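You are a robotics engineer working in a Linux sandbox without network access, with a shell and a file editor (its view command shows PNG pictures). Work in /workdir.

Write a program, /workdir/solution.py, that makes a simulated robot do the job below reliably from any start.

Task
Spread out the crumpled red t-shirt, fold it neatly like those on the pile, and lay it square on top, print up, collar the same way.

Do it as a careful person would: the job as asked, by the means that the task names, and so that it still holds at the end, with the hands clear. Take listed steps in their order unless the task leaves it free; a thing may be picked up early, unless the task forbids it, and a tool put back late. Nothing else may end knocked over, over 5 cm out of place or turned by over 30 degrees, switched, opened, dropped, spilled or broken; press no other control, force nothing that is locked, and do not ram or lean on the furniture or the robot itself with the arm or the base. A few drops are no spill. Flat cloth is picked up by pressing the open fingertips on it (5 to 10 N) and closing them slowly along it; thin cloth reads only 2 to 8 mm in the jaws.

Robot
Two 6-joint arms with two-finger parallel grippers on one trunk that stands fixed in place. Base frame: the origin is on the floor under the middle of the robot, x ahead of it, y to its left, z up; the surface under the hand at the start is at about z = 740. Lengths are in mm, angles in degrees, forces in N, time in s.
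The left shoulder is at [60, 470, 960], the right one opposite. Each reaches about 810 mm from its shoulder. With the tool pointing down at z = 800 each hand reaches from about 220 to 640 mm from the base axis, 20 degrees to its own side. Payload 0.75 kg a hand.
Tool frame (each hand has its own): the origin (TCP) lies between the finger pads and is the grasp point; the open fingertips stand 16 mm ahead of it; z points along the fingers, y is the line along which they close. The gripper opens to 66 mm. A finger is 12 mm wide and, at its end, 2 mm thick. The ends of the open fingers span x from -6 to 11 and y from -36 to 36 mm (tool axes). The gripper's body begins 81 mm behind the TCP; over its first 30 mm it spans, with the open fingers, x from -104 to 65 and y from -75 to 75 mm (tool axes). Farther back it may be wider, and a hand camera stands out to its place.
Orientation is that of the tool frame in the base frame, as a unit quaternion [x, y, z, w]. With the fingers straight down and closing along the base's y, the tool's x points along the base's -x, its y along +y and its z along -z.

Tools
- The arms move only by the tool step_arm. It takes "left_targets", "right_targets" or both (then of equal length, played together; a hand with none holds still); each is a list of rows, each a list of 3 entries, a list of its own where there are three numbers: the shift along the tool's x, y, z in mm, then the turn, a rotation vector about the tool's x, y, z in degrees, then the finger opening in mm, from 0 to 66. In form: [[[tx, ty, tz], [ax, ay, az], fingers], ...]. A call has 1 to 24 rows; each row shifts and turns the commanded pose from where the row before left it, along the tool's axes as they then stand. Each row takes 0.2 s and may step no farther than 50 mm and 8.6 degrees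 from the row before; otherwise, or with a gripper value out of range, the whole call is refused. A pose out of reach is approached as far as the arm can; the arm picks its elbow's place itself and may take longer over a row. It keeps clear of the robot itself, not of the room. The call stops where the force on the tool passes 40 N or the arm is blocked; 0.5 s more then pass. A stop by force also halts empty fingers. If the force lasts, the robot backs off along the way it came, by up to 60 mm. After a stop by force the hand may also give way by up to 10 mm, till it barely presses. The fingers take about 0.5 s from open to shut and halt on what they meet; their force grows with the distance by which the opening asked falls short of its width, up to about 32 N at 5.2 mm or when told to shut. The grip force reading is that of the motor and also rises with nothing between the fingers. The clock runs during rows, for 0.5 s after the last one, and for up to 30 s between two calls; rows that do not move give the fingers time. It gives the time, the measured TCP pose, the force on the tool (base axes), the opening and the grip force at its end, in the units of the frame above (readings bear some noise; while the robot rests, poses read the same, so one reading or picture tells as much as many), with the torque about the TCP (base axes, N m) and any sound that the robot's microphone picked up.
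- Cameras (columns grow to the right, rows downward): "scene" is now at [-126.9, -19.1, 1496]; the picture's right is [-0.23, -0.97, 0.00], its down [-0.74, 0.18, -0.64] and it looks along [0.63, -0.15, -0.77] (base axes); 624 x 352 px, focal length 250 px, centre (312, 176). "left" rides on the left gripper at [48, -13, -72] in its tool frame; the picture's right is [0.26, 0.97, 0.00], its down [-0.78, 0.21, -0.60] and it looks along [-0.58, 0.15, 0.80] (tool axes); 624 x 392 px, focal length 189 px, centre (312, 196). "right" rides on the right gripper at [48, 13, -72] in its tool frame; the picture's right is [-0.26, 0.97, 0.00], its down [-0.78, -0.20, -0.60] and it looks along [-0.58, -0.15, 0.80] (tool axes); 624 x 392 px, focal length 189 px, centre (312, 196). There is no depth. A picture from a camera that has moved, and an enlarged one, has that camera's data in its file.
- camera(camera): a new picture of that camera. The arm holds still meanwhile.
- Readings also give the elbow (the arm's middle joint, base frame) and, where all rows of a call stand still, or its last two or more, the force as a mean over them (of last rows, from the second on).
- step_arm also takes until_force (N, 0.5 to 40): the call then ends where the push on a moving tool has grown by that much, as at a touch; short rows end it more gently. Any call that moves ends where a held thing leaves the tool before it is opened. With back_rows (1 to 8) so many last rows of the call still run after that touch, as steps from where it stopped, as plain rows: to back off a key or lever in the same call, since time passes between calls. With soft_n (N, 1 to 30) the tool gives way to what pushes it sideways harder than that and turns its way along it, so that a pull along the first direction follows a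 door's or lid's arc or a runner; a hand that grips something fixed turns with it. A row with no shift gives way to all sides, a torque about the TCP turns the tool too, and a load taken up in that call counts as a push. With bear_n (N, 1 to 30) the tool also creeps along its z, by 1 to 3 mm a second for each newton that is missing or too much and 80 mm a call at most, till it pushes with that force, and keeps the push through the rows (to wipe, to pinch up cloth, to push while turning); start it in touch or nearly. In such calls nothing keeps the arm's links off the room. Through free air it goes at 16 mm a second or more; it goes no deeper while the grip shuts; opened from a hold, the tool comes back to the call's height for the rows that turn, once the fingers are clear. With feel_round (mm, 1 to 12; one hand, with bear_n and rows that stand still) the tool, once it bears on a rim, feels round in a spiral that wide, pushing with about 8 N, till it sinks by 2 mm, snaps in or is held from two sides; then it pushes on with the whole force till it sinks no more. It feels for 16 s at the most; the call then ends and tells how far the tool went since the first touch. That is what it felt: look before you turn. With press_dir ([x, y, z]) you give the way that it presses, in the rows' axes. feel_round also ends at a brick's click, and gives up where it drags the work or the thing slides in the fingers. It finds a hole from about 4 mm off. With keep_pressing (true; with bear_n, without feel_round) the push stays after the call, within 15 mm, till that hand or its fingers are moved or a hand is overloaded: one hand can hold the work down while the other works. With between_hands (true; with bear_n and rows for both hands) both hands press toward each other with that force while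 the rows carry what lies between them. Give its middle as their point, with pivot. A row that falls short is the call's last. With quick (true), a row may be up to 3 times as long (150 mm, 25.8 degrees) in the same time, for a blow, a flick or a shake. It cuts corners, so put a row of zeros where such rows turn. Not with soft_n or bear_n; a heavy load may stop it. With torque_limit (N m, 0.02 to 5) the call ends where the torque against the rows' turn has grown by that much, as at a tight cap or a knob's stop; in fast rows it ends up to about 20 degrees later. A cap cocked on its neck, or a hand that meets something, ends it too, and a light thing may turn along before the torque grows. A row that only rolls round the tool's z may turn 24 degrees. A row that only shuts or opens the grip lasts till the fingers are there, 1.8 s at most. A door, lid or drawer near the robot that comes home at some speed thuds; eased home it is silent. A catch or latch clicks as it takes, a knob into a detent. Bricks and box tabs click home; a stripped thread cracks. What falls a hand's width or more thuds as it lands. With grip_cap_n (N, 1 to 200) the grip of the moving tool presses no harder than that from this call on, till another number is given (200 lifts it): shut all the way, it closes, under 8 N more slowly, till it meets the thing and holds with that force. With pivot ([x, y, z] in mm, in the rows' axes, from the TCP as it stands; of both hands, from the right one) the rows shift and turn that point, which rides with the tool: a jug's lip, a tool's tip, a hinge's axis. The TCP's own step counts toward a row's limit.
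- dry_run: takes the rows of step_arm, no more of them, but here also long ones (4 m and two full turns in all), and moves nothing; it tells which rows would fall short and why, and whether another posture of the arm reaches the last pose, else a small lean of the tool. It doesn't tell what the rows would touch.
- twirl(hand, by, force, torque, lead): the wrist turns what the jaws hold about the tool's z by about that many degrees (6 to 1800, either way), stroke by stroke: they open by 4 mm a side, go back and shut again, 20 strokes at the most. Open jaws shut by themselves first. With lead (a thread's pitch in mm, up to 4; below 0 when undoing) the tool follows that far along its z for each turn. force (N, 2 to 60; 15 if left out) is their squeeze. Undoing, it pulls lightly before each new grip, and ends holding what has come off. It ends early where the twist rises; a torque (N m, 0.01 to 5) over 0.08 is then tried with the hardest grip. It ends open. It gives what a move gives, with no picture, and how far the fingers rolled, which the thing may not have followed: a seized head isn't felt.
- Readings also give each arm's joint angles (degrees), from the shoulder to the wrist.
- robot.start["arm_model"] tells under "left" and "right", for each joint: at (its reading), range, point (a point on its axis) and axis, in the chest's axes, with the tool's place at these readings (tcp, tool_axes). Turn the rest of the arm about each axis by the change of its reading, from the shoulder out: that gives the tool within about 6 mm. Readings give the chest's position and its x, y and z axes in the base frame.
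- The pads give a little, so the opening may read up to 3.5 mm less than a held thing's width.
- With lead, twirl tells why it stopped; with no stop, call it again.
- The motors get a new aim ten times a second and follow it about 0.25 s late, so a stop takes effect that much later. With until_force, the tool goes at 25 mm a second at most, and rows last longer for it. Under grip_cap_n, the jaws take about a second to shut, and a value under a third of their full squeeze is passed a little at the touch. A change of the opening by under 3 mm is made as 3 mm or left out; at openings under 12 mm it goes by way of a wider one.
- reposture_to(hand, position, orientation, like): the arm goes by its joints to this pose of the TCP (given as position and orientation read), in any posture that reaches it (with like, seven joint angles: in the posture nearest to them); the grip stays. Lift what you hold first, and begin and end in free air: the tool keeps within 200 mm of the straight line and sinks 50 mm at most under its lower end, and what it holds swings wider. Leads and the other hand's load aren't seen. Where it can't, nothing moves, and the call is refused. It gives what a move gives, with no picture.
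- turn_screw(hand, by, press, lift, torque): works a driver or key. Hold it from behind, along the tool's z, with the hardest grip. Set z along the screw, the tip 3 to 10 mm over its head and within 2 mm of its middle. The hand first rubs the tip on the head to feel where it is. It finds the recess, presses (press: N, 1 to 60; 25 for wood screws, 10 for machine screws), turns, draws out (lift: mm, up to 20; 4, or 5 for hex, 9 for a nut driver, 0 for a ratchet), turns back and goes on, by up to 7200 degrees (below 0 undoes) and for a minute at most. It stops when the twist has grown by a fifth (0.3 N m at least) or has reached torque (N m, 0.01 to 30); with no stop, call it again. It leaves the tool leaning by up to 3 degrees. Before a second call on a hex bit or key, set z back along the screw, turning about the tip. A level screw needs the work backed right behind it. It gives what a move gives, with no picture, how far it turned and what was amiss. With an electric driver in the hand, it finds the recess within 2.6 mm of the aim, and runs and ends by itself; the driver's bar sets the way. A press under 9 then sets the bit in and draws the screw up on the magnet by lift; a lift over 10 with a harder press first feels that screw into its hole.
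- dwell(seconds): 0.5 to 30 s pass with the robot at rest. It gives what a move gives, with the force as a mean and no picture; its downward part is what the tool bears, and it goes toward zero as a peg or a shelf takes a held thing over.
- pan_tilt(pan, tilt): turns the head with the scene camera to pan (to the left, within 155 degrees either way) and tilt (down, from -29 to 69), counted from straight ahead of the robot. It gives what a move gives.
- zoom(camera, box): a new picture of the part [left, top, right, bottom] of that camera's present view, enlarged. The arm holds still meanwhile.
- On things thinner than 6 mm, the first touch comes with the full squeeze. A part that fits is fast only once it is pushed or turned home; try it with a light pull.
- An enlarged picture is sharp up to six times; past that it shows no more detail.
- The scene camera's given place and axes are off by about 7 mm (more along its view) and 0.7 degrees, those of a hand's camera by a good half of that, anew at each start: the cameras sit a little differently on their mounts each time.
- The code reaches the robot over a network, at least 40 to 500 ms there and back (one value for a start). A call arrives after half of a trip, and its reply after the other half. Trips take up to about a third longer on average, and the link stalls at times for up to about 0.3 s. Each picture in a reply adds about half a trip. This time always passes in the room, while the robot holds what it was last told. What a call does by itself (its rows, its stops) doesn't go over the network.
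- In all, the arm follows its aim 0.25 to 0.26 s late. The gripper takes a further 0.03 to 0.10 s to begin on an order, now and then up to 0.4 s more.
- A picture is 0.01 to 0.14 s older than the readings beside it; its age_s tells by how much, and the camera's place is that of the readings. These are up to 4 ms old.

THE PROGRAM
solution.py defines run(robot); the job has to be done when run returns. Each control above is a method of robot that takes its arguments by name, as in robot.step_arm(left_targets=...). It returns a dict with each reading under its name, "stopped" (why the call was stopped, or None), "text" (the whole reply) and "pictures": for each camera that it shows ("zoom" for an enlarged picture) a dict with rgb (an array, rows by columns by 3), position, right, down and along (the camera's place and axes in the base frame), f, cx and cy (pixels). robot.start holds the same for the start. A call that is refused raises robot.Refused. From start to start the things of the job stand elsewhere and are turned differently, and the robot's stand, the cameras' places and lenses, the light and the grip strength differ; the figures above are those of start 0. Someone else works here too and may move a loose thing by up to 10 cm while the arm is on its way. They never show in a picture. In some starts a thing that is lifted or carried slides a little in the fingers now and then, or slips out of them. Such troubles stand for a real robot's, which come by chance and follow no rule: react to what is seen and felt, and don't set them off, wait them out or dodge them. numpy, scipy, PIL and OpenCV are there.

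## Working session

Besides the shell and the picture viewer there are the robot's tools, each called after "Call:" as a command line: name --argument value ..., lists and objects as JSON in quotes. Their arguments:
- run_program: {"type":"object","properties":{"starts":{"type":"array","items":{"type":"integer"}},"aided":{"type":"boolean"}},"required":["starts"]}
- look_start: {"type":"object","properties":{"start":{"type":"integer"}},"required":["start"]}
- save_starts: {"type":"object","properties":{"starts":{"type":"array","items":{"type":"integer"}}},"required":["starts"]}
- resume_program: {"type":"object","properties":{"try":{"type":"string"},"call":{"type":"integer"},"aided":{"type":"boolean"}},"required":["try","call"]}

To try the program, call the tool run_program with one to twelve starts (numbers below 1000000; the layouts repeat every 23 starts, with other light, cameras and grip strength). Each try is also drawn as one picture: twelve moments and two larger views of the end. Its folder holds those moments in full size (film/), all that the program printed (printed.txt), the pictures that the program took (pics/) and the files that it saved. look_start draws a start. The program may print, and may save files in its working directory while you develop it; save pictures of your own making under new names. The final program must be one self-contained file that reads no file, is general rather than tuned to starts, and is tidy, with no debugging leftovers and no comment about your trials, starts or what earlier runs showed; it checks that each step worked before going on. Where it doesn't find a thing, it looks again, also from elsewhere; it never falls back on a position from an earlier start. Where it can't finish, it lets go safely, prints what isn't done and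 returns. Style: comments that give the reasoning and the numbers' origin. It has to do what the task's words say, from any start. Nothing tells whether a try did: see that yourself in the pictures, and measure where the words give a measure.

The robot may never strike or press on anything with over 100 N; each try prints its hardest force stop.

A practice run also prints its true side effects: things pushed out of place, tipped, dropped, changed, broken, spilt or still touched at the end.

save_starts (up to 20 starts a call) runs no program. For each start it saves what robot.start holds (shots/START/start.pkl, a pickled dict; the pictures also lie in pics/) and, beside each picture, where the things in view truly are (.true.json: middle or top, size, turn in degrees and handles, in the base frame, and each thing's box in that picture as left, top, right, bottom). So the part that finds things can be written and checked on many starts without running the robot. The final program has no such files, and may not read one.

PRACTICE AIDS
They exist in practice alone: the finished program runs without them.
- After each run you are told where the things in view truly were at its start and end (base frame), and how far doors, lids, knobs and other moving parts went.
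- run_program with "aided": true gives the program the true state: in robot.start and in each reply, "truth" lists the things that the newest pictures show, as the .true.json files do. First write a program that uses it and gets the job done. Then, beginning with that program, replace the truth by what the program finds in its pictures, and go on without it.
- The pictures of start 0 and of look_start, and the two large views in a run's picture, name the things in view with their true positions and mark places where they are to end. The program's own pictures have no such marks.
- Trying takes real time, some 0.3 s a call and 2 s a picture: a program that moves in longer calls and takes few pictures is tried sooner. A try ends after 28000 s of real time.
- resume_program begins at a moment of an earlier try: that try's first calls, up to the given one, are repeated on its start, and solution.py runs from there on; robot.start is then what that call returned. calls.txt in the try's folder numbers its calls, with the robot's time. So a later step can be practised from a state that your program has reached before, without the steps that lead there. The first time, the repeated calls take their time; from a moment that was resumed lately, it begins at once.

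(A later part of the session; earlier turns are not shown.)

```bash
cd /workdir; for r in runs/04[3-9]* runs/05*; do if grep -q "^tail" $r/log.txt 2>/dev/null; then echo "== $r"; grep -A14 "^tail" $r/log.txt | grep -v "truth\|green" | grep "^tail\|press_and_shut\|carry<lay" | cut -c1-250 | head -9; grep "^on pile\|^trial" $r/log.txt | cut -c1-140; fi; done
```

```text
== runs/043_start16
tail 133.66396527157164 grip [555.79541909 -15.76181324] span 122.95977527843814
145 t=224.1 real=6 step_arm press_and_shut<pinch | l [531, 54, 762] F[-8, 10, 3] gap 65.7/0 | r [581, -85, 762] F[-1, 0, 2] gap 65.9/0
146 t=224.8 real=12 step_arm press_and_shut<pinch | l [532, 54, 753] F[-8, 7, 4] gap 65.7/0 | r [581, -84, 756] F[-9, -6, 10] gap 65.9/0
147 t=225.6 real=13 step_arm press_and_shut<pinch | l [535, 51, 752] F[-8, 8, 11] gap 65.3/0 | r [581, -84, 756] F[-13, -8, 10] gap 65.9/0
148 t=226.9 real=37 step_arm press_and_shut<pinch | l [538, 43, 742] F[-7, 8, 7] gap 16.8/2 | r [586, -76, 754] F[-5, -5, 11] gap 8.0/15
149 t=227.7 real=20 step_arm press_and_shut<pinch | l [537, 39, 744] F[1, -1, 7] gap 6.7/24 | r [586, -76, 754] F[-5, -4, 10] gap 8.0/15
on pile [ 12. -15.] -6.0 [180. 196.] out 6.070239318024235
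== runs/043_start7
tail 142.28424913729873 grip [534.29886822 -36.50960565] span 136.3296549291834
107 t=189.2 real=4 step_arm press_and_shut<pinch | l [527, 39, 761] F[-7, 9, 4] gap 65.9/0 | r [545, -109, 766] F[2, 1, 3] gap 65.9/0
108 t=190.3 real=18 step_arm press_and_shut<pinch | l [527, 38, 754] F[-8, 9, 5] gap 65.9/0 | r [544, -109, 757] F[2, 0, 2] gap 65.9/0
109 t=191.2 real=18 step_arm press_and_shut<pinch | l [529, 36, 754] F[-12, 12, 11] gap 65.9/1 | r [545, -108, 754] F[-3, -3, 12] gap 65.9/0
110 t=193.1 real=53 step_arm press_and_shut<pinch | l [529, 20, 747] F[-6, 4, 9] gap 8.6/31 | r [546, -98, 750] F[-6, -3, 11] gap 5.0/31
111 t=196.1 real=66 step_arm carry<lay_on_pile | l [438, 21, 960] F[1, -2, -5] gap 8.3/31 | r [451, -110, 964] F[0, 0, -5] gap 5.0/31
on pile [39. -8.] 7.5 [223. 210.] out 9.999827276657996
== runs/044_start0
tail 144.29089054369786 grip [528.49067751  20.94218151] span 124.74485694458923
116 t=194.4 real=2 step_arm press_and_shut<pinch | l [520, 93, 764] F[-3, 4, 3] gap 66.0/0 | r [539, -52, 761] F[-8, -7, 4] gap 66.0/0
117 t=195.3 real=5 step_arm press_and_shut<pinch | l [521, 92, 758] F[-6, 6, 9] gap 66.0/0 | r [539, -51, 754] F[-12, -11, 8] gap 66.0/0
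118 t=197.1 real=18 step_arm press_and_shut<pinch | l [523, 78, 752] F[-7, 6, 11] gap 7.6/28 | r [543, -38, 751] F[-8, -7, 10] gap 4.4/32
119 t=200.1 real=35 step_arm carry<lay_on_pile | l [430, 77, 967] F[1, -2, -5] gap 7.2/26 | r [446, -46, 967] F[0, 2, -5] gap 4.3/32
on pile [ 25. -19.] -1.0 [196. 223.] out 23.4801038406097
== runs/044_start20
tail 156.70356381049186 grip [5.37567716e+02 1.47610923e-01] span 117.2209098272192
108 t=168.1 real=3 step_arm press_and_shut<pinch | l [532, 66, 763] F[-9, 8, 3] gap 65.9/0 | r [547, -64, 760] F[-3, -2, 4] gap 65.9/0
109 t=168.8 real=8 step_arm press_and_shut<pinch | l [532, 65, 754] F[-8, 7, 4] gap 65.9/0 | r [547, -64, 753] F[-4, -3, 4] gap 65.9/0
110 t=169.6 real=7 step_arm press_and_shut<pinch | l [534, 63, 753] F[-13, 12, 12] gap 65.9/0 | r [548, -63, 752] F[-4, -4, 13] gap 65.9/0
111 t=171.3 real=18 step_arm press_and_shut<pinch | l [538, 52, 746] F[-5, 5, 8] gap 6.3/12 | r [549, -53, 748] F[-8, -7, 8] gap 8.9/11
112 t=174.1 real=20 step_arm carry<lay_on_pile | l [440, 52, 977] F[-1, 0, -6] gap 6.3/11 | r [454, -58, 982] F[1, 1, -5] gap 7.8/8
on pile [ 9. -2.] -6.5 [193. 210.] out 7.682008867136545
on pile [ 11. -11.] -3.0 [195. 194.] out 5.13942353234178
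== runs/045_start13
tail 144.73278994092897 grip [554.04286915  43.75252525] span 107.58259546608113
105 t=166.8 real=16 step_arm press_and_shut<pinch | l [528, 115, 761] F[-4, 2, 4] gap 65.1/0 w[12, 13, 39] | r [582, -27, 764] F[-4, -2, 2] gap 65.7/0 w[26, 47, 5]
tail 143.5051444691631 grip [551.8954389   42.17938338] span 107.89765478008499
113 t=181.8 real=3 step_arm press_and_shut<pinch | l [528, 113, 762] F[-6, 5, 7] gap 65.9/0 w[13, 12, 39] | r [582, -25, 763] F[0, -2, 10] gap 65.9/0 w[26, 45, 5]
114 t=183.2 real=32 step_arm press_and_shut<pinch | l [531, 108, 754] F[6, -5, 0] gap 32.5/0 w[11, 11, 41] | r [584, -23, 759] F[-7, -4, -1] gap 30.0/0 w[28, 42, 4]
tail 143.46062229090617 grip [550.79102534  40.56797256] span 109.13266103667999
122 t=193.7 real=6 step_arm press_and_shut<pinch | l [528, 114, 762] F[-12, 9, 11] gap 65.7/0 w[15, 13, 35] | r [580, -28, 763] F[0, -2, 8] gap 65.9/0 w[25, 46, 7]
123 t=194.9 real=21 step_arm press_and_shut<pinch | l [530, 109, 758] F[9, -6, -3] gap 49.4/0 w[14, 13, 36] | r [580, -22, 764] F[14, 12, 1] gap 65.5/0 w[26, 44, 7]
tail 143.39006443403355 grip [550.01793036  39.74810168] span 109.69431839681965
== runs/046_start30
tail 152.14456982451827 grip [528.73609763  56.39086285]
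105 t=164.1 real=9 step_arm press_and_shut<pinch | l [530, 126, 767] F[-8, 5, 4] gap 65.7/0 w[42, 22, -6] | r [530, -11, 767] F[3, 3, 3] gap 65.5/0 w[12, 50, 37]
106 t=164.9 real=8 step_arm press_and_shut<pinch | l [530, 125, 758] F[-7, 4, 5] gap 65.7/0 w[44, 22, -8] | r [529, -12, 756] F[-12, -12, 6] gap 65.5/1 w[12, 49, 37]
107 t=165.7 real=6 step_arm press_and_shut<pinch | l [532, 124, 758] F[-9, 7, 7] gap 65.7/0 w[45, 21, -9] | r [529, -12, 756] F[-15, -13, 11] gap 65.9/1 w[12, 49, 37]
108 t=167.5 real=47 step_arm press_and_shut<pinch | l [536, 112, 747] F[-7, 4, 12] gap 8.2/19 w[48, 19, -11] | r [533, 0, 749] F[-9, -8, 9] gap 5.7/26 w[12, 49, 37]
109 t=170.4 real=57 step_arm carry<lay_on_pile | l [440, 114, 976] F[1, 0, -5] gap 7.6/18 w[15, 43, 30] | r [440, 6, 971] F[1, -1, -5] gap 5.5/26 w[7, 72, 50]
on pile [ 19. -26.] -2.0 [180. 243.] out 12.097428404394336
on pile [ 19. -26.] -2.0 [180. 243.] out 12.320779164407341
== runs/047_start31
tail 144.96960357414923 grip [536.32266054  66.90059774] {'left': np.float64(51.308884374580714), 'right': np.float64(-71.60788270795379)}
134 t=223.1 real=7 step_arm press_and_shut<pinch | l [534, 117, 771] F[-8, 5, 8] gap 65.8/0 w[32, 18, 10] | r [545, 0, 768] F[4, 3, 3] gap 65.8/0 w[16, 51, 27]
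135 t=224.1 real=14 step_arm press_and_shut<pinch | l [535, 116, 770] F[-7, 5, 8] gap 65.7/0 w[32, 18, 10] | r [546, 0, 760] F[1, 1, 6] gap 65.7/0 w[17, 50, 26]
on pile [0. 2.] 10.0 [202. 218.] out 5.405030853034674
on pile [0. 2.] 10.0 [201. 218.] out 5.886867598164244
== runs/047_start39
tail 141.89890288313575 grip [535.94259818  -7.50898643] {'left': np.float64(69.25635763406504), 'right': np.float64(-63.66806538374114)}
131 t=207.4 real=2 step_arm press_and_shut<pinch | l [529, 60, 768] F[-4, 3, 3] gap 65.9/0 w[16, 20, 34] | r [545, -73, 759] F[-12, -8, 3] gap 65.9/0 w[19, 50, 18]
132 t=208.4 real=5 step_arm press_and_shut<pinch | l [529, 59, 760] F[1, 0, 4] gap 65.9/0 w[17, 19, 33] | r [546, -71, 759] F[-15, -12, 13] gap 65.9/0 w[19, 50, 17]
on pile [-15. -17.] 9.5 [206. 207.] out 7.859541196023073
on pile [-14. -16.] 7.0 [207. 206.] out 8.214202589139632
== runs/048_start43
tail 156.1837137559014 grip [542.4500781  12.6337876] {'left': np.float64(68.32202894743783), 'right': np.float64(-65.7175222014659)} tops [ 99.51769752 101.        ]
107 t=183.8 real=4 step_arm press_and_shut<pinch | l [537, 81, 767] F[-8, 6, 4] gap 65.7/0 w[20, 21, 26] | r [550, -51, 762] F[-11, -8, 3] gap 66.0/0 w[18, 53, 22]
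108 t=184.8 real=6 step_arm press_and_shut<pinch | l [538, 80, 759] F[-9, 7, 5] gap 65.7/0 w[21, 20, 25] | r [552, -49, 756] F[-15, -11, 9] gap 66.0/0 w[18, 53, 22]
109 t=185.7 real=6 step_arm press_and_shut<pinch | l [540, 77, 759] F[-9, 7, 10] gap 65.4/0 w[22, 19, 24] | r [552, -48, 756] F[-14, -12, 9] gap 66.0/0 w[18, 53, 22]
110 t=186.9 real=11 step_arm press_and_shut<pinch | l [540, 74, 748] F[8, -8, -1] gap 7.5/29 w[23, 18, 24] | r [553, -46, 751] F[2, 3, -1] gap 27.3/2 w[18, 52, 22]
tail 155.7239706449526 grip [543.28478048   4.1100815 ] {'left': np.float64(65.11809983818213), 'right': np.float64(-65.7175222014659)} tops [92.11809984 95.        ]
116 t=202.7 real=3 step_arm press_and_shut<pinch | l [541, 69, 765] F[-9, 7, 4] gap 66.0/0 w[25, 24, 17] | r [549, -60, 769] F[3, 2, 5] gap 65.4/0 w[17, 47, 25]
117 t=203.7 real=4 step_arm press_and_shut<pinch | l [542, 69, 757] F[-11, 9, 7] gap 66.0/0 w[26, 23, 16] | r [550, -57, 765] F[-8, -3, 8] gap 64.8/0 w[17, 46, 24]
118 t=205.1 real=13 step_arm press_and_shut<pinch | l [547, 60, 747] F[-7, 6, 9] gap 8.1/23 w[26, 22, 17] | r [550, -51, 747] F[-10, -6, 11] gap 8.1/32 w[17, 45, 25]
trial 0 [-12.  -1.] 6.0 miss 24.819072820664488 at [array([54., 50., 19.]), array([-54.,  51.,  18.])] grip 50.556863280657055
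trial 1 [0. 9.] -4.5 miss 13.254182814343338 at [array([60., 61., 22.]), array([-47.,  50.,  19.])] grip 50.556863280657055
on pile [11.  7.] -4.5 [199. 205.] out 8.567471760018122 edges [ 28.  -2.   2. -12.]
on pile [12.  7.] -5.0 [199. 205.] out 7.801780214521074 edges [ 28.  -1.   2. -12.]
== runs/052_start37
tail 143.01105856286904 grip [527.09484706  47.06319468] {'left': np.float64(54.985018517661615), 'right': -46} tops [98. 99.]
133 t=210.6 real=5 step_arm press_and_shut<pinch | l [514, 98, 767] F[-8, 5, 5] gap 66.0/0 w[16, 15, 35] | r [539, 5, 767] F[4, 3, 2] gap 66.0/0 w[20, 50, 18]
134 t=211.4 real=6 step_arm press_and_shut<pinch | l [517, 96, 766] F[-9, 6, 10] gap 65.7/0 w[17, 14, 34] | r [539, 7, 758] F[-1, 0, 6] gap 65.7/0 w[20, 49, 17]
135 t=213.1 real=27 step_arm press_and_shut<pinch | l [522, 90, 754] F[-4, 4, 10] gap 8.1/8 w[19, 12, 34] | r [541, 18, 747] F[7, 7, 8] gap 7.5/29 w[25, 40, 12]
136 t=215.8 real=40 step_arm carry<lay_on_pile | l [434, 66, 961] F[0, 1, -6] gap 7.2/6 w[-2, 41, 61] | r [445, 1, 965] F[-2, -2, -6] gap 7.2/28 w[13, 75, 33]
trial 0 [3. 6.] 0.0 miss 3.000000000000014 at [array([38., 37., 27.]), array([-30.,  38.,  19.])] grip 38.417524203716525
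on pile [-2. -1.] 0.0 [179. 206.] out 24.0 edges [-2. 20. -6.  0.]
on pile [-1. -1.] 0.0 [180. 206.] out 24.0 edges [-2. 20. -6.  0.]
on pile [-2. -1.] 0.0 [182. 210.] out 20.0 edges [ 1. 18. -4.  0.]
== runs/052_start62
tail 130.44311011244855 grip [538.4934549   31.09814573] {'left': np.float64(55.0), 'right': np.float64(-72.71304160746894)} tops [ 82. 108.]
230 t=347.8 real=19 step_arm press_and_shut<pinch | l [528, 83, 765] F[-7, 6, 2] gap 66.0/0 w[17, 18, 32] | r [552, -40, 764] F[0, -1, 3] gap 66.0/0 w[16, 58, 21]
231 t=348.6 real=12 step_arm press_and_shut<pinch | l [531, 82, 758] F[-9, 6, 7] gap 65.8/0 w[18, 17, 31] | r [553, -40, 759] F[2, 0, 18] gap 66.0/0 w[18, 54, 20]
232 t=349.8 real=28 step_arm press_and_shut<pinch | l [532, 78, 744] F[8, -8, -1] gap 3.8/33 w[19, 16, 31] | r [550, -34, 756] F[-5, -2, 3] gap 10.5/12 w[18, 54, 19]
tail 131.6509994160415 grip [540.20841337  26.6646859 ] {'left': np.float64(47.63242805696133), 'right': np.float64(-72.71304160746894)} tops [ 74.63242806 105.36757194]
238 t=358.6 real=7 step_arm press_and_shut<pinch | l [535, 74, 764] F[-8, 6, 3] gap 65.8/0 w[18, 20, 30] | r [551, -45, 762] F[-14, -12, 3] gap 65.5/0 w[17, 54, 22]
239 t=359.4 real=11 step_arm press_and_shut<pinch | l [535, 74, 757] F[-8, 6, 6] gap 65.5/0 w[19, 19, 28] | r [552, -44, 759] F[-18, -15, 11] gap 65.8/0 w[18, 54, 22]
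240 t=361.2 real=33 step_arm press_and_shut<pinch | l [540, 66, 741] F[-8, 7, 8] gap 5.5/4 w[19, 17, 28] | r [557, -32, 754] F[-3, -3, 12] gap 8.8/33 w[18, 52, 22]
241 t=362.0 real=21 step_arm press_and_shut<pinch | l [540, 66, 741] F[-7, 6, 9] gap 5.5/4 w[19, 17, 28] | r [557, -32, 754] F[-1, -2, 13] gap 8.8/33 w[18, 52, 22]
trial 0 [ -6. -19.] 13.5 miss 48.28514791569842 at [array([39., 26., 17.]), array([-58.,  28.,  20.])] grip 28.630399958587375
== runs/055_start65
tail 148.56189261551083 grip [544.41027291  58.1310691 ] {'left': np.float64(52.803214092603426), 'right': np.float64(-57.299161453530544)} tops [96.22982254 97.        ]
108 t=162.6 real=9 step_arm press<press_and_shut | l [545, 108, 772] F[-9, 6, 8] gap 65.7/0 w[34, 22, 7] | r [548, 1, 764] F[4, 3, 2] gap 65.8/0 w[13, 53, 32]
109 t=163.4 real=7 step_arm press<press_and_shut | l [547, 107, 772] F[-5, 5, 10] gap 65.7/0 w[34, 22, 6] | r [550, 4, 759] F[9, 8, 10] gap 65.0/0 w[15, 48, 30]
110 t=165.1 real=21 step_arm press<press_and_shut | l [549, 100, 759] F[-4, 4, 10] gap 4.8/24 w[35, 21, 6] | r [552, 9, 748] F[5, 4, 8] gap 4.5/24 w[16, 43, 28]
113 t=169.5 real=14 step_arm press<press_and_shut | r [549, 9, 768] F[3, 2, 3] gap 65.5/0 w[14, 51, 32]
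114 t=170.4 real=12 step_arm press<press_and_shut | r [551, 12, 760] F[12, 9, 9] gap 64.6/0 w[15, 45, 29]
115 t=172.1 real=23 step_arm press<press_and_shut | r [554, 18, 749] F[0, -2, 8] gap 6.8/4 w[17, 41, 28]
116 t=174.9 real=32 step_arm carry<lay_on_pile | l [457, 94, 967] F[-1, 1, -6] gap 4.6/24 w[11, 43, 37] | r [459, 15, 954] F[1, -1, -5] gap 6.1/4 w[8, 79, 45]
trial 0 [ 14. -26.] 21.0 miss 71.42500054803861 at [array([39., 34., 23.]), array([-40.,  33.,  18.])] grip 37.17629564847
trial 1 [14. 10.] 6.0 miss 26.71863639921341 at [array([ 8., 70., 27.]), array([-68.,  53.,  18.])] grip 37.17629564847
trial 2 [-9.  2.] -1.5 miss 12.240680268829067 at [array([-11.,  62.,  24.]), array([-84.,  39.,  18.])] grip 37.17629564847
on pile [-18.   5.] -4.0 [179. 226.] out 26.867406505139755 edges [10. 22. 10.  4.]
```

```bash
cd /workdir; cat tools/chain.py tools/sel.py tools/tr.py; grep -v "truth\|green\|^chain\|^pushed" runs/055_start63/log.txt | sed -n 40,125p | cut -c1-230; python tools/chain.py 055_start63 055_start65
```

```text
import sys; sys.path.insert(0,'/workdir/tools'); from looks import *
ims=[]
for run in sys.argv[1:]:
    try: L=((pics(run,'^line')[-1][0],744,-250,330),(pics(run,'^strip')[0][0],748,-130,220),(pics(run,'^strip')[-1][0],748,-130,220),(pics(run,'^packet')[0][0],753,-130,220))
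    except IndexError: print('skip',run); continue
    ims.append(np.hstack([Canvas(pic(run+':'+n),z=z,x0=230,x1=720,y0=y0,y1=y1,k=1.9,label=(run[:3]+'_'+run[9:] if y0<-200 else n)).im for n,z,y0,y1 in L]))
save('a',grid(ims,2))
# usage: sel.py cols k RUN pattern slice [box] [z]
import sys; sys.path.insert(0,'/workdir/tools'); from looks import *
cols,k=int(sys.argv[1]),float(sys.argv[2]); O=dict(a.split('=') for a in sys.argv[3:] if '=' in a); A=[a for a in sys.argv[3:] if '=' not in a]
x0,x1,y0,y1=eval(O.get('box','220,730,-240,320')); ims=[]
for run,pat,sl in zip(A[::3],A[1::3],A[2::3]):
    for n,l in eval('pics(run,pat)['+sl+']'):
        ims.append(Canvas(pic(run+':'+n),z=float(O.get('z',814 if l.startswith(('on pile','trial')) else 746)),x0=x0,x1=x1,y0=y0,y1=y1,k=k,label=run[9:]+' '+n+' '+l[:5]).im)
save('a',grid(ims,cols))
import sys; sys.path.insert(0,'/workdir/tools'); from looks import *
ims=[]
for run in sys.argv[1:]:
    P=pics(run,'^packet')[-1][0]; O=pics(run,'^on pile'); H=[n for n,l in pics(run,'^pile at') if n>P][0]
    p=pic(run+':'+P); g=S.Sight(p,753); c=S.PLAN[g.mask].mean(0)
    ims.append(Canvas(p,z=753,x0=c[0]-170,x1=c[0]+170,y0=c[1]-160,y1=c[1]+160,k=0.8,label=run+' '+P).im)
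    h=pic(run+':'+H).rgb; ims.append(cv2.resize(h,(int(h.shape[1]*425/h.shape[0]),425))[:,:400].copy())
    p=pic(run+':'+O[-1][0]); g=S.Sight(p,814); c=S.PLAN[g.mask].mean(0)
    ims.append(Canvas(p,z=814,x0=c[0]-170,x1=c[0]+170,y0=c[1]-160,y1=c[1]+160,k=0.8,label=run+' '+O[-1][0]).im)
save('a',grid(ims,6,0.72))
32 t=41.0 real=26 step_arm carry<shake_out | l [618, 292, 767] F[0, 0, 2] gap 1.8/33 w[0, 70, 0] | r [622, -160, 772] F[5, 2, 3] gap 2.8/33 w[0, 55, -1]
33 t=42.4 real=8 step_arm let_go<shake_out | l [619, 292, 767] F[6, -2, 3] gap 29.8/0 w[0, 70, 0] | r [622, -160, 772] F[-7, -4, 0] gap 29.8/0 w[0, 55, -1]
34 t=45.8 real=9 step_arm step_aside<let_go | l [303, 467, 977] F[6, -1, 0] gap 39.8/0 w[1, 76, -1] | r [306, -467, 981] F[8, 0, 1] gap 39.8/0 w[1, 77, -1]
35 t= real=1 zoom zoom<search
spread {'left': array([351.,  50.]), 'right': array([ 520., -155.])} area 0.64 print 0.0
36 t=50.6 real=4 step_arm pinch<lay_by_shoulders | l [366, 58, 791] F[3, -2, 3] gap 33.8/0 w[0, 63, 3] | r [537, -141, 794] F[-7, -5, 2] gap 33.8/0 w[0, 78, -94]
37 t= real=1 zoom zoom<glance
38 t=51.9 real=6 step_arm press<press_and_shut | l [364, 61, 743] F[1, -2, 6] gap 33.5/0 w[0, 56, 3] | r [536, -140, 745] F[0, 0, 6] gap 33.8/0 w[0, 70, -95]
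39 t=53.6 real=21 step_arm press<press_and_shut | l [365, 59, 743] F[2, -3, 12] gap 2.8/33 w[0, 55, 3] | r [539, -138, 744] F[14, 11, 12] gap 4.0/33 w[0, 69, -95]
40 t=56.6 real=24 step_arm carry<lay_by_shoulders | l [452, 176, 1148] F[0, -1, -5] gap 2.5/32 w[-16, 98, -51] | r [456, -109, 1149] F[-1, -2, -6] gap 3.8/33 w[-29, 88, -42]
41 t= real=2 zoom zoom<SNAP
42 t=62.1 real=43 step_arm carry<lay_by_shoulders | l [327, 183, 770] F[2, -4, 3] gap 2.0/33 w[19, 76, -61] | r [330, -104, 772] F[2, 4, 3] gap 3.5/33 w[22, 83, -53]
43 t=62.9 real=5 step_arm carry<lay_by_shoulders | l [306, 184, 755] F[5, -5, 0] gap 2.0/33 w[20, 73, -62] | r [307, -107, 754] F[6, 9, -2] gap 3.5/33 w[22, 79, -54]
44 t= real=1 zoom zoom<SNAP
45 t=64.0 real=7 step_arm let_go<lay_by_shoulders | l [304, 187, 753] F[6, -4, -1] gap 30.0/0 w[20, 73, -62] | r [305, -108, 754] F[4, 6, 2] gap 29.8/0 w[23, 79, -54]
46 t=68.0 real=24 step_arm step_aside<let_go | l [299, 466, 979] F[7, 0, 2] gap 40.0/0 w[1, 77, -1] | r [299, -466, 975] F[9, 0, 2] gap 40.5/0 w[1, 77, -1]
47 t= real=2 zoom zoom<search
spread {'left': array([274., 154.]), 'right': array([ 293., -121.])} area 0.95 print 0.0
line [658.  32.] -177.3 shown [427. 309. 311. 212.] amiss [-15.8   2.7  -8.   -0.7]
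48 t= real=1 zoom zoom<search
corners {'left': [[-139.0, 32.0], [-66.0, 42.0]], 'right': [[142.0, 32.0], [66.0, 42.0]]}
49 t=71.6 real=6 step_arm pinch<turn_corners | l [620, 169, 794] F[2, -1, 4] gap 34.0/0 w[-2, 66, 32] | r [634, -112, 797] F[3, 3, 4] gap 34.5/0 w[-13, 51, 38]
50 t= real=1 zoom zoom<glance
51 t=72.9 real=7 step_arm press<press_and_shut | l [622, 167, 743] F[-15, 8, 8] gap 34.0/0 w[-2, 61, 32] | r [639, -108, 748] F[4, 2, 8] gap 34.5/0 w[-16, 42, 42]
52 t=74.1 real=18 step_arm press<press_and_shut | l [624, 162, 744] F[9, -6, 14] gap 3.0/33 w[-3, 60, 33] | r [641, -108, 746] F[-13, -10, 14] gap 2.0/33 w[-16, 41, 42]
53 t=76.1 real=25 step_arm carry<turn_over | l [612, 99, 747] F[13, -8, 2] gap 3.0/33 w[-5, 51, 40]
54 t=77.7 real=20 step_arm wipe_off<turn_corners | l [609, 70, 768] F[-2, 2, -4] gap 24.0/0 w[-6, 53, 43]
55 t=81.0 real=40 step_arm step_aside<wipe_off | l [302, 466, 978] F[7, 0, 1] gap 40.0/0 w[1, 77, 0]
56 t=83.2 real=20 step_arm carry<turn_over | r [621, -35, 761] F[0, -1, 2] gap 2.0/33 w[-24, 36, 56]
57 t=84.8 real=13 step_arm wipe_off<turn_corners | r [616, -8, 776] F[-4, -7, -2] gap 24.0/0 w[-28, 35, 61]
58 t=88.4 real=9 step_arm step_aside<wipe_off | r [302, -468, 976] F[9, -1, 1] gap 40.0/0 w[1, 76, 0]
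59 t= real=1 zoom zoom<search
corners {}
60 t= real=1 zoom zoom<search
61 t=91.2 real=3 step_arm pinch<fold_sleeves | l [358, 246, 792] F[1, -1, 3] gap 40.0/0 w[0, 44, 39] | r [358, -172, 792] F[1, 2, 4] gap 40.0/0 w[0, 49, 43]
62 t= real=1 zoom zoom<glance
63 t=92.5 real=5 step_arm press<press_and_shut | l [355, 247, 743] F[1, 0, 7] gap 39.8/0 w[0, 36, 39] | r [355, -175, 743] F[1, 1, 8] gap 40.0/0 w[0, 41, 42]
64 t=94.2 real=14 step_arm press<press_and_shut | l [355, 246, 742] F[2, 0, 14] gap 3.2/33 w[0, 35, 39] | r [356, -175, 743] F[4, 4, 14] gap 4.5/9 w[0, 40, 42]
65 t=97.2 real=22 step_arm carry<turn_over | l [342, -3, 779] F[-7, 12, 1] gap 3.2/33 w[0, 70, 62]
66 t= real=2 zoom zoom<glance
fold at -185.49999999999991 94.50000000000006 93.00000000000004 shift [24. -2.] more 23.800000000000104
67 t=98.3 real=10 step_arm carry<fold_sleeves | l [347, -28, 759] F[-8, 16, 1] gap 3.2/33 w[0, 74, 62]
68 t=100.1 real=19 step_arm wipe_off<fold_sleeves | l [361, -43, 756] F[6, -7, 2] gap 24.2/0 w[-1, 75, 63]
    !! stopped in row 5 (left hand): the force on the tool passed its limit at 40 N (the readings are from after the stop) (hand on the other arm); the commanded pose is now the measured one ['left hand out of reach, approached as
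69 t=100.9 real=9 step_arm wipe_off<fold_sleeves | l [362, -43, 756] F[6, -7, 0] gap 24.2/0 w[-1, 74, 63]
70 t=104.5 real=30 step_arm step_aside<wipe_off | l [297, 464, 974] F[7, -2, 1] gap 40.2/0 w[2, 76, 0]
71 t=107.2 real=22 step_arm carry<turn_over | r [345, 0, 798] F[-7, -12, 1] gap 4.2/8 w[-1, 69, 58]
72 t= real=3 zoom zoom<glance
fold at -76.00000000000007 94.73267907139278 96.99999999999997 shift [1. 4.] more -0.7207851143285439
73 t=108.4 real=8 step_arm carry<fold_sleeves | r [344, 5, 784] F[2, 3, 4] gap 4.2/8 w[-1, 66, 58]
74 t=109.9 real=14 step_arm wipe_off<fold_sleeves | r [342, 41, 814] F[-7, -13, -1] gap 24.2/0 w[-1, 81, 60]
75 t=113.3 real=5 step_arm step_aside<wipe_off | r [304, -474, 981] F[6, 0, 0] gap 40.2/0 w[2, 77, -1]
76 t= real=1 zoom zoom<search
   widths [(20, -97, 97), (75, -96, 109), (130, -98, 107), (185, -97, 92), (240, -92, 90), (295, -90, 89), (350, -85, 85), (405, -75, 73)]
strip [657.  22.] -177.3 length 425.0 top 96.0 all 110.0
side left 99.61166561901794 122.04947393780927
side right 110.49182113601248 81.79373082730687
77 t=117.2 real=5 step_arm pinch<tuck_sides | r [593, -75, 806] F[-14, -7, 3] gap 30.2/0 w[35, 58, -78]
78 t= real=1 zoom zoom<glance
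79 t=118.5 real=5 step_arm press<press_and_shut | r [587, -63, 750] F[-3, -3, 8] gap 30.2/0 w[38, 51, -83]
80 t=119.7 real=14 step_arm press<press_and_shut | r [587, -59, 749] F[3, 2, 8] gap 1.0/1 w[42, 47, -87]
81 t=120.5 real=9 step_arm press<press_and_shut | r [587, -58, 749] F[3, 2, 10] gap 1.0/1 w[42, 47, -87]
82 t=121.2 real=7 step_arm press<press_and_shut | r [587, -58, 749] F[3, 1, 9] gap 1.0/0 w[42, 47, -87]
83 t=123.2 real=12 step_arm carry<turn_over | r [597, -35, 772] F[8, 5, 1] gap 1.0/0 w[42, 46, -86]
84 t=125.0 real=2 step_arm wipe_off<tuck_sides | r [590, -40, 787] F[-5, -3, -4] gap 24.0/0 w[36, 54, -77]
85 t=129.0 real=5 step_arm step_aside<wipe_off | r [303, -473, 982] F[8, 0, 2] gap 40.0/0 w[2, 76, -2]
86 t= real=2 zoom zoom<search
   widths [(20, -102, 96), (75, -96, 110), (130, -99, 104), (185, -97, 98), (240, -94, 93), (295, -90, 91), (350, -87, 86), (405, -76, 75)]
strip [661.  22.] -177.3 length 429.0 top 98.0 all 110.0
side left 101.53968451745905 27.876357648136153
side right 110.45768508382453 75.8045881823084
87 t=132.8 real=4 step_arm pinch<tuck_sides | r [603, -77, 806] F[-15, -8, 2] gap 30.0/0 w[34, 54, -73]
88 t= real=1 zoom zoom<glance
89 t=134.1 real=3 step_arm press<press_and_shut | r [598, -62, 750] F[-10, -8, 9] gap 30.0/0 w[37, 47, -76]
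90 t=135.3 real=9 step_arm press<press_and_shut | r [597, -58, 749] F[-2, -1, 7] gap 0.8/1 w[38, 47, -77]
91 t=136.1 real=4 step_arm press<press_and_shut | r [597, -58, 749] F[-2, -2, 8] gap 0.8/1 w[38, 46, -77]
92 t=136.8 real=6 step_arm press<press_and_shut | r [597, -58, 749] F[-2, -2, 8] gap 0.8/2 w[38, 46, -77]
93 t=138.8 real=13 step_arm carry<turn_over | r [608, -32, 780] F[4, 2, 3] gap 0.5/0 w[38, 46, -76]
94 t=141.4 real=2 step_arm wipe_off<tuck_sides | r [602, -36, 803] F[-13, -7, 0] gap 24.5/0 w[32, 55, -68]
95 t=145.2 real=5 step_arm step_aside<wipe_off | r [307, -472, 983] F[8, 0, 1] gap 40.5/0 w[2, 76, -2]
96 t= real=1 zoom zoom<search
   widths [(20, -106, 91), (75, -101, 109), (130, -103, 102), (185, -100, 98), (240, -95, 95), (295, -91, 90), (350, -87, 86), (405, -78, 73)]
strip [665.  20.] -177.3 length 431.0 top 99.0 all 109.0
97 t= real=1 zoom zoom<search
   widths [(20, -106, 91), (75, -101, 108), (130, -103, 102), (185, -100, 97), (240, -95, 95), (295, -91, 90), (350, -88, 86), (405, -78, 73)]
strip [665.  19.] -177.3 length 431.0 top 99.0 all 108.0
skip 055_start63
```

View /workdir/view/a.png

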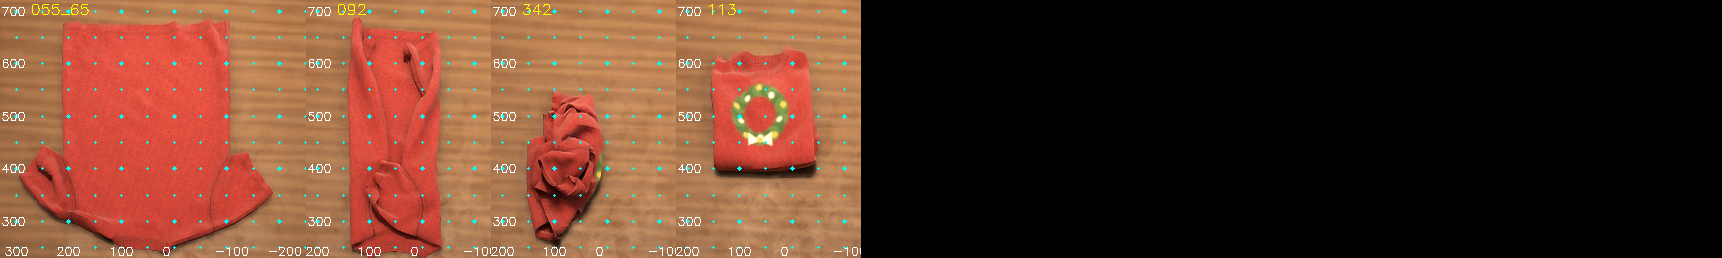

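```bash
cd /workdir; python tools/sel.py 4 0.8 055_start63 '^corners' ':2' 055_start63 '^strip' ':2' box=230,720,-160,220
```

```text
(no output)
```

View /workdir/view/a.png

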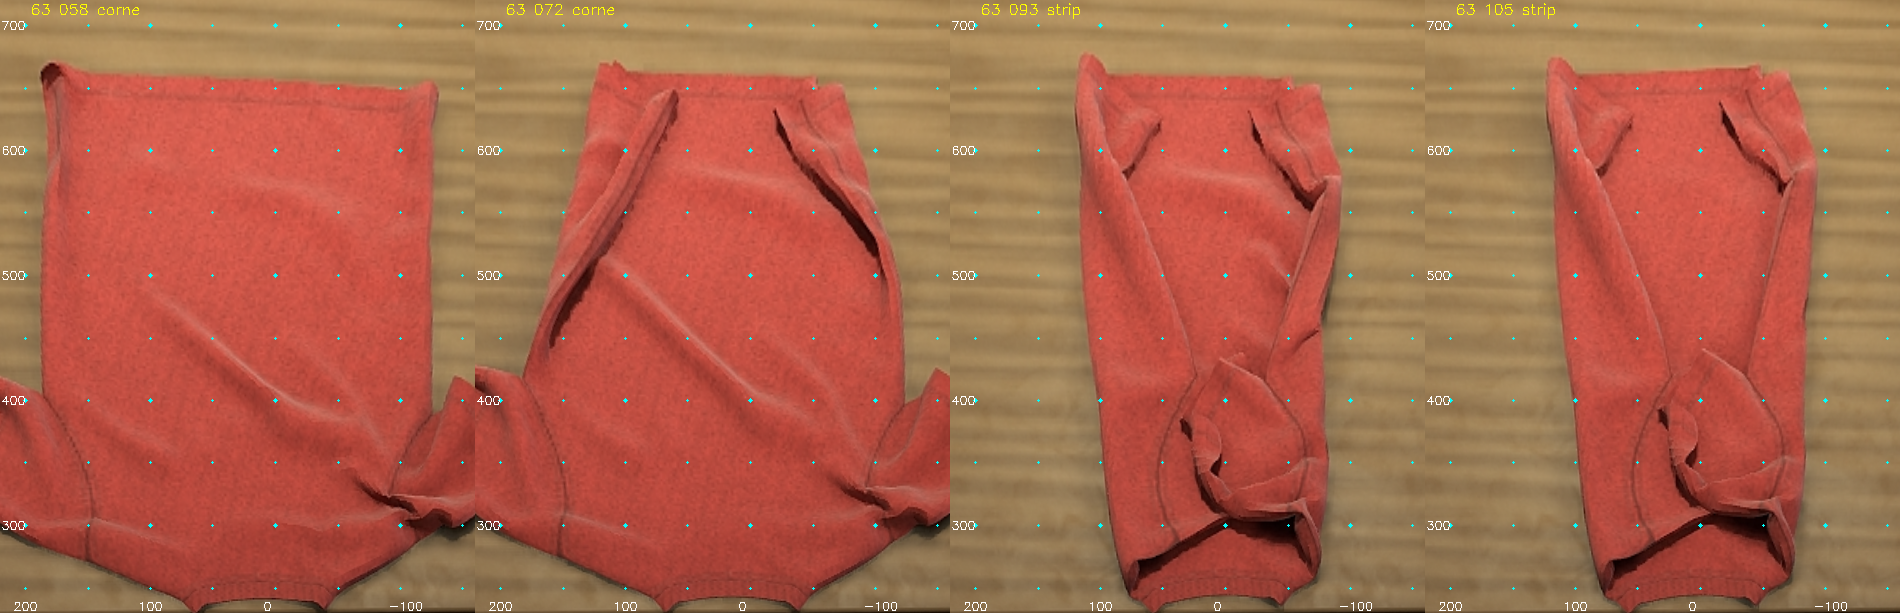

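```bash
cd /workdir; for r in runs/04[6-8]* runs/052* runs/053* runs/055*; do echo "== $r"; grep -B1 "^    !!" $r/log.txt | grep -v "^--" | paste - - | grep -v "as much as was asked" | sed 's/; the commanded pose.*\[/ [/' | cut -c1-400; done
```

```text
== runs/046_start30
== runs/046_start39
74 t=126.5 real=27 step_arm carry<lay_by_shoulders | l [453, 181, 1148] F[4, -4, 5] gap 0.0/19 w[-16, 98, -51] | r [459, -108, 1148] F[0, -1, 0] gap 3.9/24 w[-29, 89, -43]	    !! stopped in row 11 (left hand): the held thing left the tool ['stopped in row 11 (left hand): the held thing left the tool; the commanded pose is now the measured one']
== runs/047_start31
== runs/047_start39
123 t=196.8 real=3 step_arm move_pile<lay_on_pile | r [321, -363, 755] F[-3, 1, 1] gap 65.9/0 w[74, 38, -153]	    !! stopped in row 10 (right hand): the force on the tool passed its limit at 40 N (the readings are from after the stop) ['stopped in row 10 (right hand): the force on the tool passed its limit at 40 N (the readings are from after the stop); the commanded pose is now the measured one']
== runs/048_start43
110 t=186.9 real=11 step_arm press_and_shut<pinch | l [540, 74, 748] F[8, -8, -1] gap 7.5/29 w[23, 18, 24] | r [553, -46, 751] F[2, 3, -1] gap 27.3/2 w[18, 52, 22]	    !! stopped in row 3 (right hand): the force on the tool passed its limit at 40 N (the readings are from after the stop) ['stopped in row 3 (right hand): the force on the tool passed its limit at 40 N (the readings are from after the
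== runs/048_start44
== runs/052_start37
75 t=119.0 real=5 step_arm press_and_shut<pinch | r [655, -69, 749] F[-2, -1, 3] gap 2.1/33 w[-36, 25, 56]	    !! stopped in row 3 (right hand): the force on the tool passed its limit at 40 N (the readings are from after the stop) ['stopped in row 3 (right hand): the force on the tool passed its limit at 40 N (the readings are from after the stop); the commanded pose is now the measured one']
81 t=129.2 real=4 step_arm press_and_shut<pinch | r [654, -76, 751] F[3, 2, 0] gap 36.9/0 w[-38, 26, 59]	    !! stopped in row 3 (right hand): the force on the tool passed its limit at 40 N (the readings are from after the stop) ['stopped in row 3 (right hand): the force on the tool passed its limit at 40 N (the readings are from after the stop); the commanded pose is now the measured one']
167 t=258.2 real=15 step_arm set_down<take_off_pile | r [477, 4, 1280] F[-2, -5, -3] gap 3.9/25 w[-23, 68, 38]	    !! None ['right hand out of reach, approached as far as the arm can: row 8 (row 8: the arm is stretched; short by 13.0 mm and 1.0 degrees)']
170 t=264.9 real=35 step_arm set_down<attempt | r [513, 82, 1151] F[2, 4, 2] gap 3.9/24 w[-32, 62, 50]	    !! stopped in row 16 (right hand): the arm was blocked ['stopped in row 16 (right hand): the arm was blocked; the commanded pose is now the measured one']
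173 t=268.2 real=6 step_arm set_down<attempt | r [514, 83, 1146] F[-3, -3, -4] gap 3.9/24 w[-32, 61, 51]	    !! None ['right hand out of reach, approached as far as the arm can: row 1 (row 1: joint 3 at its end (1 is at the shoulder); short by 14.0 mm and 2.0 degrees)']
192 t=279.4 real=4 step_arm set_down<attempt | r [515, 81, 1152] F[6, 9, 6] gap 3.9/25 w[-32, 62, 50]	    !! None ['right hand out of reach, approached as far as the arm can: row 1 (row 1: joint 3 at its end (1 is at the shoulder); short by 15.0 mm and 2.0 degrees)']
195 t=282.7 real=4 step_arm set_down<attempt | r [516, 80, 1152] F[-4, -5, -3] gap 3.9/24 w[-32, 61, 50]	    !! None ['right hand out of reach, approached as far as the arm can: row 1 (row 1: joint 3 at its end (1 is at the shoulder); short by 12.0 mm and 2.0 degrees)']
== runs/052_start62
232 t=349.8 real=28 step_arm press_and_shut<pinch | l [532, 78, 744] F[8, -8, -1] gap 3.8/33 w[19, 16, 31] | r [550, -34, 756] F[-5, -2, 3] gap 10.5/12 w[18, 54, 19]	    !! stopped in row 3 (right hand): the force on the tool passed its limit at 40 N (the readings are from after the stop) ['stopped in row 3 (right hand): the force on the tool passed its limit at 40 N (the readings are from after t
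== runs/053_start37
4 t=76.0 real=7 step_arm press<press_and_shut | l [644, 209, 744] F[-6, 3, -1] gap 33.9/0 w[-5, 58, 32] | r [664, -81, 748] F[-1, 0, 2] gap 33.6/0 w[-18, 21, 28]	    !! stopped in row 3 (right hand): the force on the tool passed its limit at 40 N (the readings are from after the stop) ['stopped in row 3 (right hand): the force on the tool passed its limit at 40 N (the readings are from after the s
== runs/055_start63
68 t=100.1 real=19 step_arm wipe_off<fold_sleeves | l [361, -43, 756] F[6, -7, 2] gap 24.2/0 w[-1, 75, 63]	    !! stopped in row 5 (left hand): the force on the tool passed its limit at 40 N (the readings are from after the stop) (hand on the other arm) ['left hand out of reach, approached as far as the arm can: row 5 (row 5: the arm would meet the other arm; short by 17.0 mm and 0.0 degrees)', 's
151 t=234.4 real=36 step_arm carry<lay_by_shoulders | l [628, 191, 1073] F[-3, 1, -1] gap 3.0/33 w[-24, 63, -52] | r [641, -128, 1075] F[2, 3, 1] gap 0.0/25 w[-43, 56, -36]	    !! stopped in row 10 (right hand): the held thing left the tool ['stopped in row 10 (right hand): the held thing left the tool; the commanded pose is now the measured one']
215 t=343.2 real=17 step_arm pinch<take_lowest_end | r [453, 118, 749] F[-4, -7, 2] gap 55.8/0 w[-2, 29, 2]	    !! None ["right hand out of reach, approached as far as the arm can: row 1 (row 1: the arm can't take that pose from this posture; short by 0.0 mm and 3.0 degrees)"]
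== runs/055_start65
271 t=424.1 real=14 step_arm carry<turn_over | l [652, 156, 819] F[-2, 1, 2] gap 2.5/24 w[-2, 70, 29]	    !! stopped in row 5 (left hand): the force on the tool passed its limit at 40 N (the readings are from after the stop) ['stopped in row 5 (left hand): the force on the tool passed its limit at 40 N (the readings are from after the stop); the commanded pose is now the measured one']
288 t=449.8 real=16 step_arm wipe_off<fold_sleeves | l [388, -27, 751] F[10, -14, -2] gap 23.7/0 w[-2, 73, 57]	    !! stopped in row 5 (left hand): the force on the tool passed its limit at 40 N (the readings are from after the stop) (hand on the other arm) ['left hand out of reach, approached as far as the arm can: row 5 (row 5: the arm would meet the other arm; short by 28.0 mm and 1.0 degrees)'
```

```bash
cd /workdir; for r in 055_start63 055_start65 052_start62; do echo == $r; grep -n "^spread\|^trail\|^span\|^SETBACK\|^line\|^demand.*False\|^chain" runs/$r/log.txt | cut -c1-170; done; cat tools/looks.py
```

```text
== 055_start63
19:chain left 56 197 272
20:chain right 71 192 270
21:spread None area 0.34 print 0.0
30:trail 192.0
37:span 412.73639712638237 sag 65.69984236876235 slack 27.88846548601328
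40:span 437.8360160637943 sag 63.10394444367739 slack 24.253267788248923
46:chain left 60 198 366
47:chain right 72 198 244
48:spread {'left': array([351.,  50.]), 'right': array([ 520., -155.])} area 0.64 print 0.0
61:spread {'left': array([274., 154.]), 'right': array([ 293., -121.])} area 0.95 print 0.0
62:line [658.  32.] -177.3 shown [427. 309. 311. 212.] amiss [-15.8   2.7  -8.   -0.7]
130:demand the sides are not folded in neatly False
131:SETBACK fold_in_half the sides are not folded in neatly
138:chain left 63 164 320
139:chain right 69 156 317
140:spread None area 0.56 print 0.0
148:trail 98.0
152:trail 224.0
163:trail 142.0
174:trail 208.0
181:span 407.8710567575623 sag 51.02940719008757 slack 17.024990978751553
184:span 423.1935486384387 sag 38.692100790093036 slack 9.433531731078872
189:chain left 64 196 365
190:chain right 71 197 252
191:spread {'left': array([382.,  38.]), 'right': array([ 540., -138.])} area 0.59 print 0.0
200:SETBACK spread_out a move ended early: stopped in row 10 (right hand): the held thing left the tool; the commanded pose is now the measured one
210:chain left 78 149 161
211:chain right 56 178 224
212:spread None area 0.21 print 0.0
220:trail 164.0
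231:trail 130.0
235:trail 236.0
246:trail 190.0
253:span 396.1047913257258 sag 26.71373939353748 slack 4.8042766326045765
258:chain left 73 183 335
259:chain right 61 173 336
260:spread None area 0.41 print 0.0
268:trail 138.0
279:SETBACK spread_out a move ended early: out of reach
291:chain left 70 178 250
292:chain right 69 168 243
293:spread None area 0.26 print 0.0
301:trail 92.0
305:trail 232.0
314:SETBACK spread_out a move ended early: out of reach
326:chain left 69 168 222
327:chain right 56 173 235
328:spread None area 0.22 print 592.0
336:trail 50.0
340:trail 188.0
351:trail 122.0
355:trail 246.0
366:trail 178.0
373:span 396.6263350901227 sag 52.79786412473595 slack 18.742170884850054
376:span 413.49428888648777 sag 53.3764406581347 slack 18.37377681807833
382:chain left 68 191 334
383:chain right 63 191 354
384:spread {'right': array([485., 153.]), 'left': array([599., 292.])} area 0.44 print 0.0
392:trail 188.0
399:span 403.5148160917727 sag 19.172217839096447 slack 2.429147892213005
404:chain left 61 198 388
405:chain right 77 195 230
406:spread {'left': array([397.,  93.]), 'right': array([ 554., -110.])} area 0.57 print 1460.0
414:trail 144.0
425:trail 168.0
432:span 397.7431548188743 sag 7.6320464457892285 slack 0.3905242683708568
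437:chain left 58 198 367
438:chain right 75 197 305
439:spread {'left': array([423.,  26.]), 'right': array([ 550., -132.])} area 0.54 print 0.0
== 055_start65
19:chain left 56 197 288
20:chain right 78 195 271
21:spread None area 0.36 print 0.0
29:trail 246.0
36:span 432.04898100183345 sag 40.746687035176365 slack 10.24755727459561
41:chain left 61 198 370
42:chain right 72 198 246
43:spread {'left': array([341.,  61.]), 'right': array([ 524., -150.])} area 0.65 print 0.0
58:spread {'left': array([278., 197.]), 'right': array([266., -84.])} area 1.02 print 0.0
59:line [667.  47.] 178.6 shown [442. 315. 324. 239.] amiss [14.  -1.4 -1.2 -1.9]
194:demand the shirt on the pile is not folded neatly False
195:SETBACK check_on_pile the shirt on the pile is not folded neatly
234:chain left 72 165 202
235:chain right 63 140 181
236:spread None area 0.18 print 1016.0
248:trail 208.0
255:span 401.7385472225446 sag 48.96867345493274 slack 15.917025282664692
258:span 416.0638699769428 sag 44.13700791446672 slack 12.485746272559263
264:chain left 72 188 314
265:chain right 59 197 363
266:spread {'right': array([426.,  12.]), 'left': array([523., 261.])} area 0.52 print 2572.0
276:trail 96.0
280:trail 216.0
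292:trail 166.0
299:span 390.6795504815361 sag 15.364874646830913 slack 1.611410153560006
304:chain left 61 160 336
305:chain right 61 199 335
306:spread None area 0.6 print 880.0
309:SETBACK spread_out the shirt has been moved
316:chain left 61 160 336
317:chain right 61 199 335
318:spread None area 0.6 print 904.0
326:trail 250.0
333:span 421.96885263727336 sag 54.17020161687151 slack 18.544248624814614
336:span 438.6586763996065 sag 50.56356301302503 slack 15.54237370799943
342:chain left 69 199 243
343:chain right 59 199 369
344:spread {'right': array([387.,  79.]), 'left': array([548., 270.])} area 0.64 print 0.0
358:spread {'left': array([297., 192.]), 'right': array([282., -82.])} area 1.0 print 0.0
359:line [674.  52.] 179.5 shown [434. 319. 319. 240.] amiss [15.6 -0.5  0.9 -3.7]
368:SETBACK turn_corners a move ended early: stopped in row 5 (left hand): the force on the tool passed its limit at 40 N (the readings are from after the stop); the comm
392:SETBACK fold_sleeves a move ended early: out of reach
404:SETBACK tuck_sides the sides are not folded in
411:chain left 65 172 280
412:chain right 70 169 277
413:spread None area 0.21 print 0.0
421:trail 188.0
428:span 418.19166459285486 sag 2.0937000800936403 slack 0.027952605764484592
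433:chain left 65 183 346
434:chain right 74 192 324
435:spread None area 0.53 print 2380.0
445:trail 116.0
449:trail 240.0
460:trail 94.0
464:trail 248.0
475:trail 138.0
482:span 392.3541930504039 sag -15.533768743696328 slack 0.0
== 052_start62
35:chain left 66 196 253
36:chain right 59 194 269
37:spread None area 0.33 print 0.0
54:trail 208.0
68:span 403.48851148168046 sag -0.8384529867807942 slack 0.0
78:chain left 62 175 331
79:chain right 60 185 325
80:spread None area 0.57 print 0.0
95:trail 152.0
116:trail 170.0
132:span 401.8768160963047 sag -9.587445462760343 slack 0.0
142:chain left 67 196 352
143:chain right 68 178 347
144:spread {'left': array([462.,  67.]), 'right': array([ 560., -140.])} area 0.56 print 1844.0
145:SETBACK spread_out a hand does not reach the place to pinch
157:chain left 66 196 352
158:chain right 67 178 347
159:spread {'left': array([463.,  68.]), 'right': array([ 560., -140.])} area 0.56 print 1832.0
160:SETBACK spread_out a hand does not reach the place to pinch
172:chain left 67 196 352
173:chain right 67 179 347
174:spread {'left': array([463.,  68.]), 'right': array([ 565., -140.])} area 0.56 print 1856.0
175:SETBACK spread_out a hand does not reach the place to pinch
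187:chain left 66 196 352
188:chain right 67 178 348
189:spread {'left': array([462.,  67.]), 'right': array([ 565., -140.])} area 0.56 print 1824.0
190:SETBACK spread_out a hand does not reach the place to pinch
202:chain left 67 197 352
203:chain right 67 178 348
204:spread {'left': array([462.,  67.]), 'right': array([ 561., -140.])} area 0.56 print 1832.0
235:trail 66.0
242:trail 202.0
265:trail 166.0
279:span 386.7539199733699 sag 20.15191519870814 slack 2.8000556440221644
289:chain left 74 198 260
290:chain right 60 197 362
291:spread {'right': array([370.,  38.]), 'left': array([529., 262.])} area 0.61 print 616.0
308:trail 182.0
322:span 396.54870574981527 sag 36.35633940583193 slack 8.888582215007695
332:chain left 70 198 254
333:chain right 61 198 359
334:spread {'right': array([327.,  98.]), 'left': array([533., 277.])} area 0.72 print 0.0
365:spread {'left': array([299., 151.]), 'right': array([ 286., -127.])} area 0.93 print 0.0
366:line [662.  25.] -178.4 shown [422. 304. 303. 215.] amiss [-18.6   1.6   5.2  -5.8]
369:line [662.  24.] -178.5 shown [422. 303. 303. 215.] amiss [-18.9   1.5   4.8  -5.7]
503:demand the packet is not neat False
507:demand the packet is not neat False
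560:demand the packet is not neat False
573:SETBACK lay_on_pile a move ended early: stopped in row 3 (right hand): the force on the tool passed its limit at 40 N (the readings are from after the stop); the comm
# usage: looks.py RUN cols pattern  -> pictures taken just before log lines that match
import sys; sys.path.insert(0,'/workdir/tools'); from vis import *
import re
S.LOG=lambda *a:0
def pics(run,pattern):
    d=glob.glob('/workdir/runs/'+run+'*')[0]; Z=sorted(f for f in os.listdir(d+'/pics') if f.endswith('zoom.png')); k=-1+len(Z)-len(re.findall(r'real=\d+ zoom',open(d+'/log.txt').read())); out=[]
    for l in open(d+'/log.txt'):
        if re.match(r'\d+ t=\S* real=\d+ zoom',l): k+=1
        if re.search(pattern,l) and k>=0: out.append((Z[k][:3],l.strip()))
    return out
if __name__=='__main__':
    run=sys.argv[1]; ims=[]; L=pics(run,sys.argv[3]); L=eval('L['+(sys.argv[4] if len(sys.argv)>4 else ':')+']')
    for n,l in L:
        p=pic(run+':'+n); g=S.Sight(p); c=Canvas(p,label=n+' '+l[:5],k=1.9,x1=760,y0=-300,y1=380)
        if l.startswith('spread'):
            m=g.find_seams()
            for h,col in zip(S.HANDS,((0,255,0),(0,0,255))):
                if m: c.dot(m[h],col,4)
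        ims.append(c.im)
    save('a',grid(ims,int(sys.argv[2])))
```

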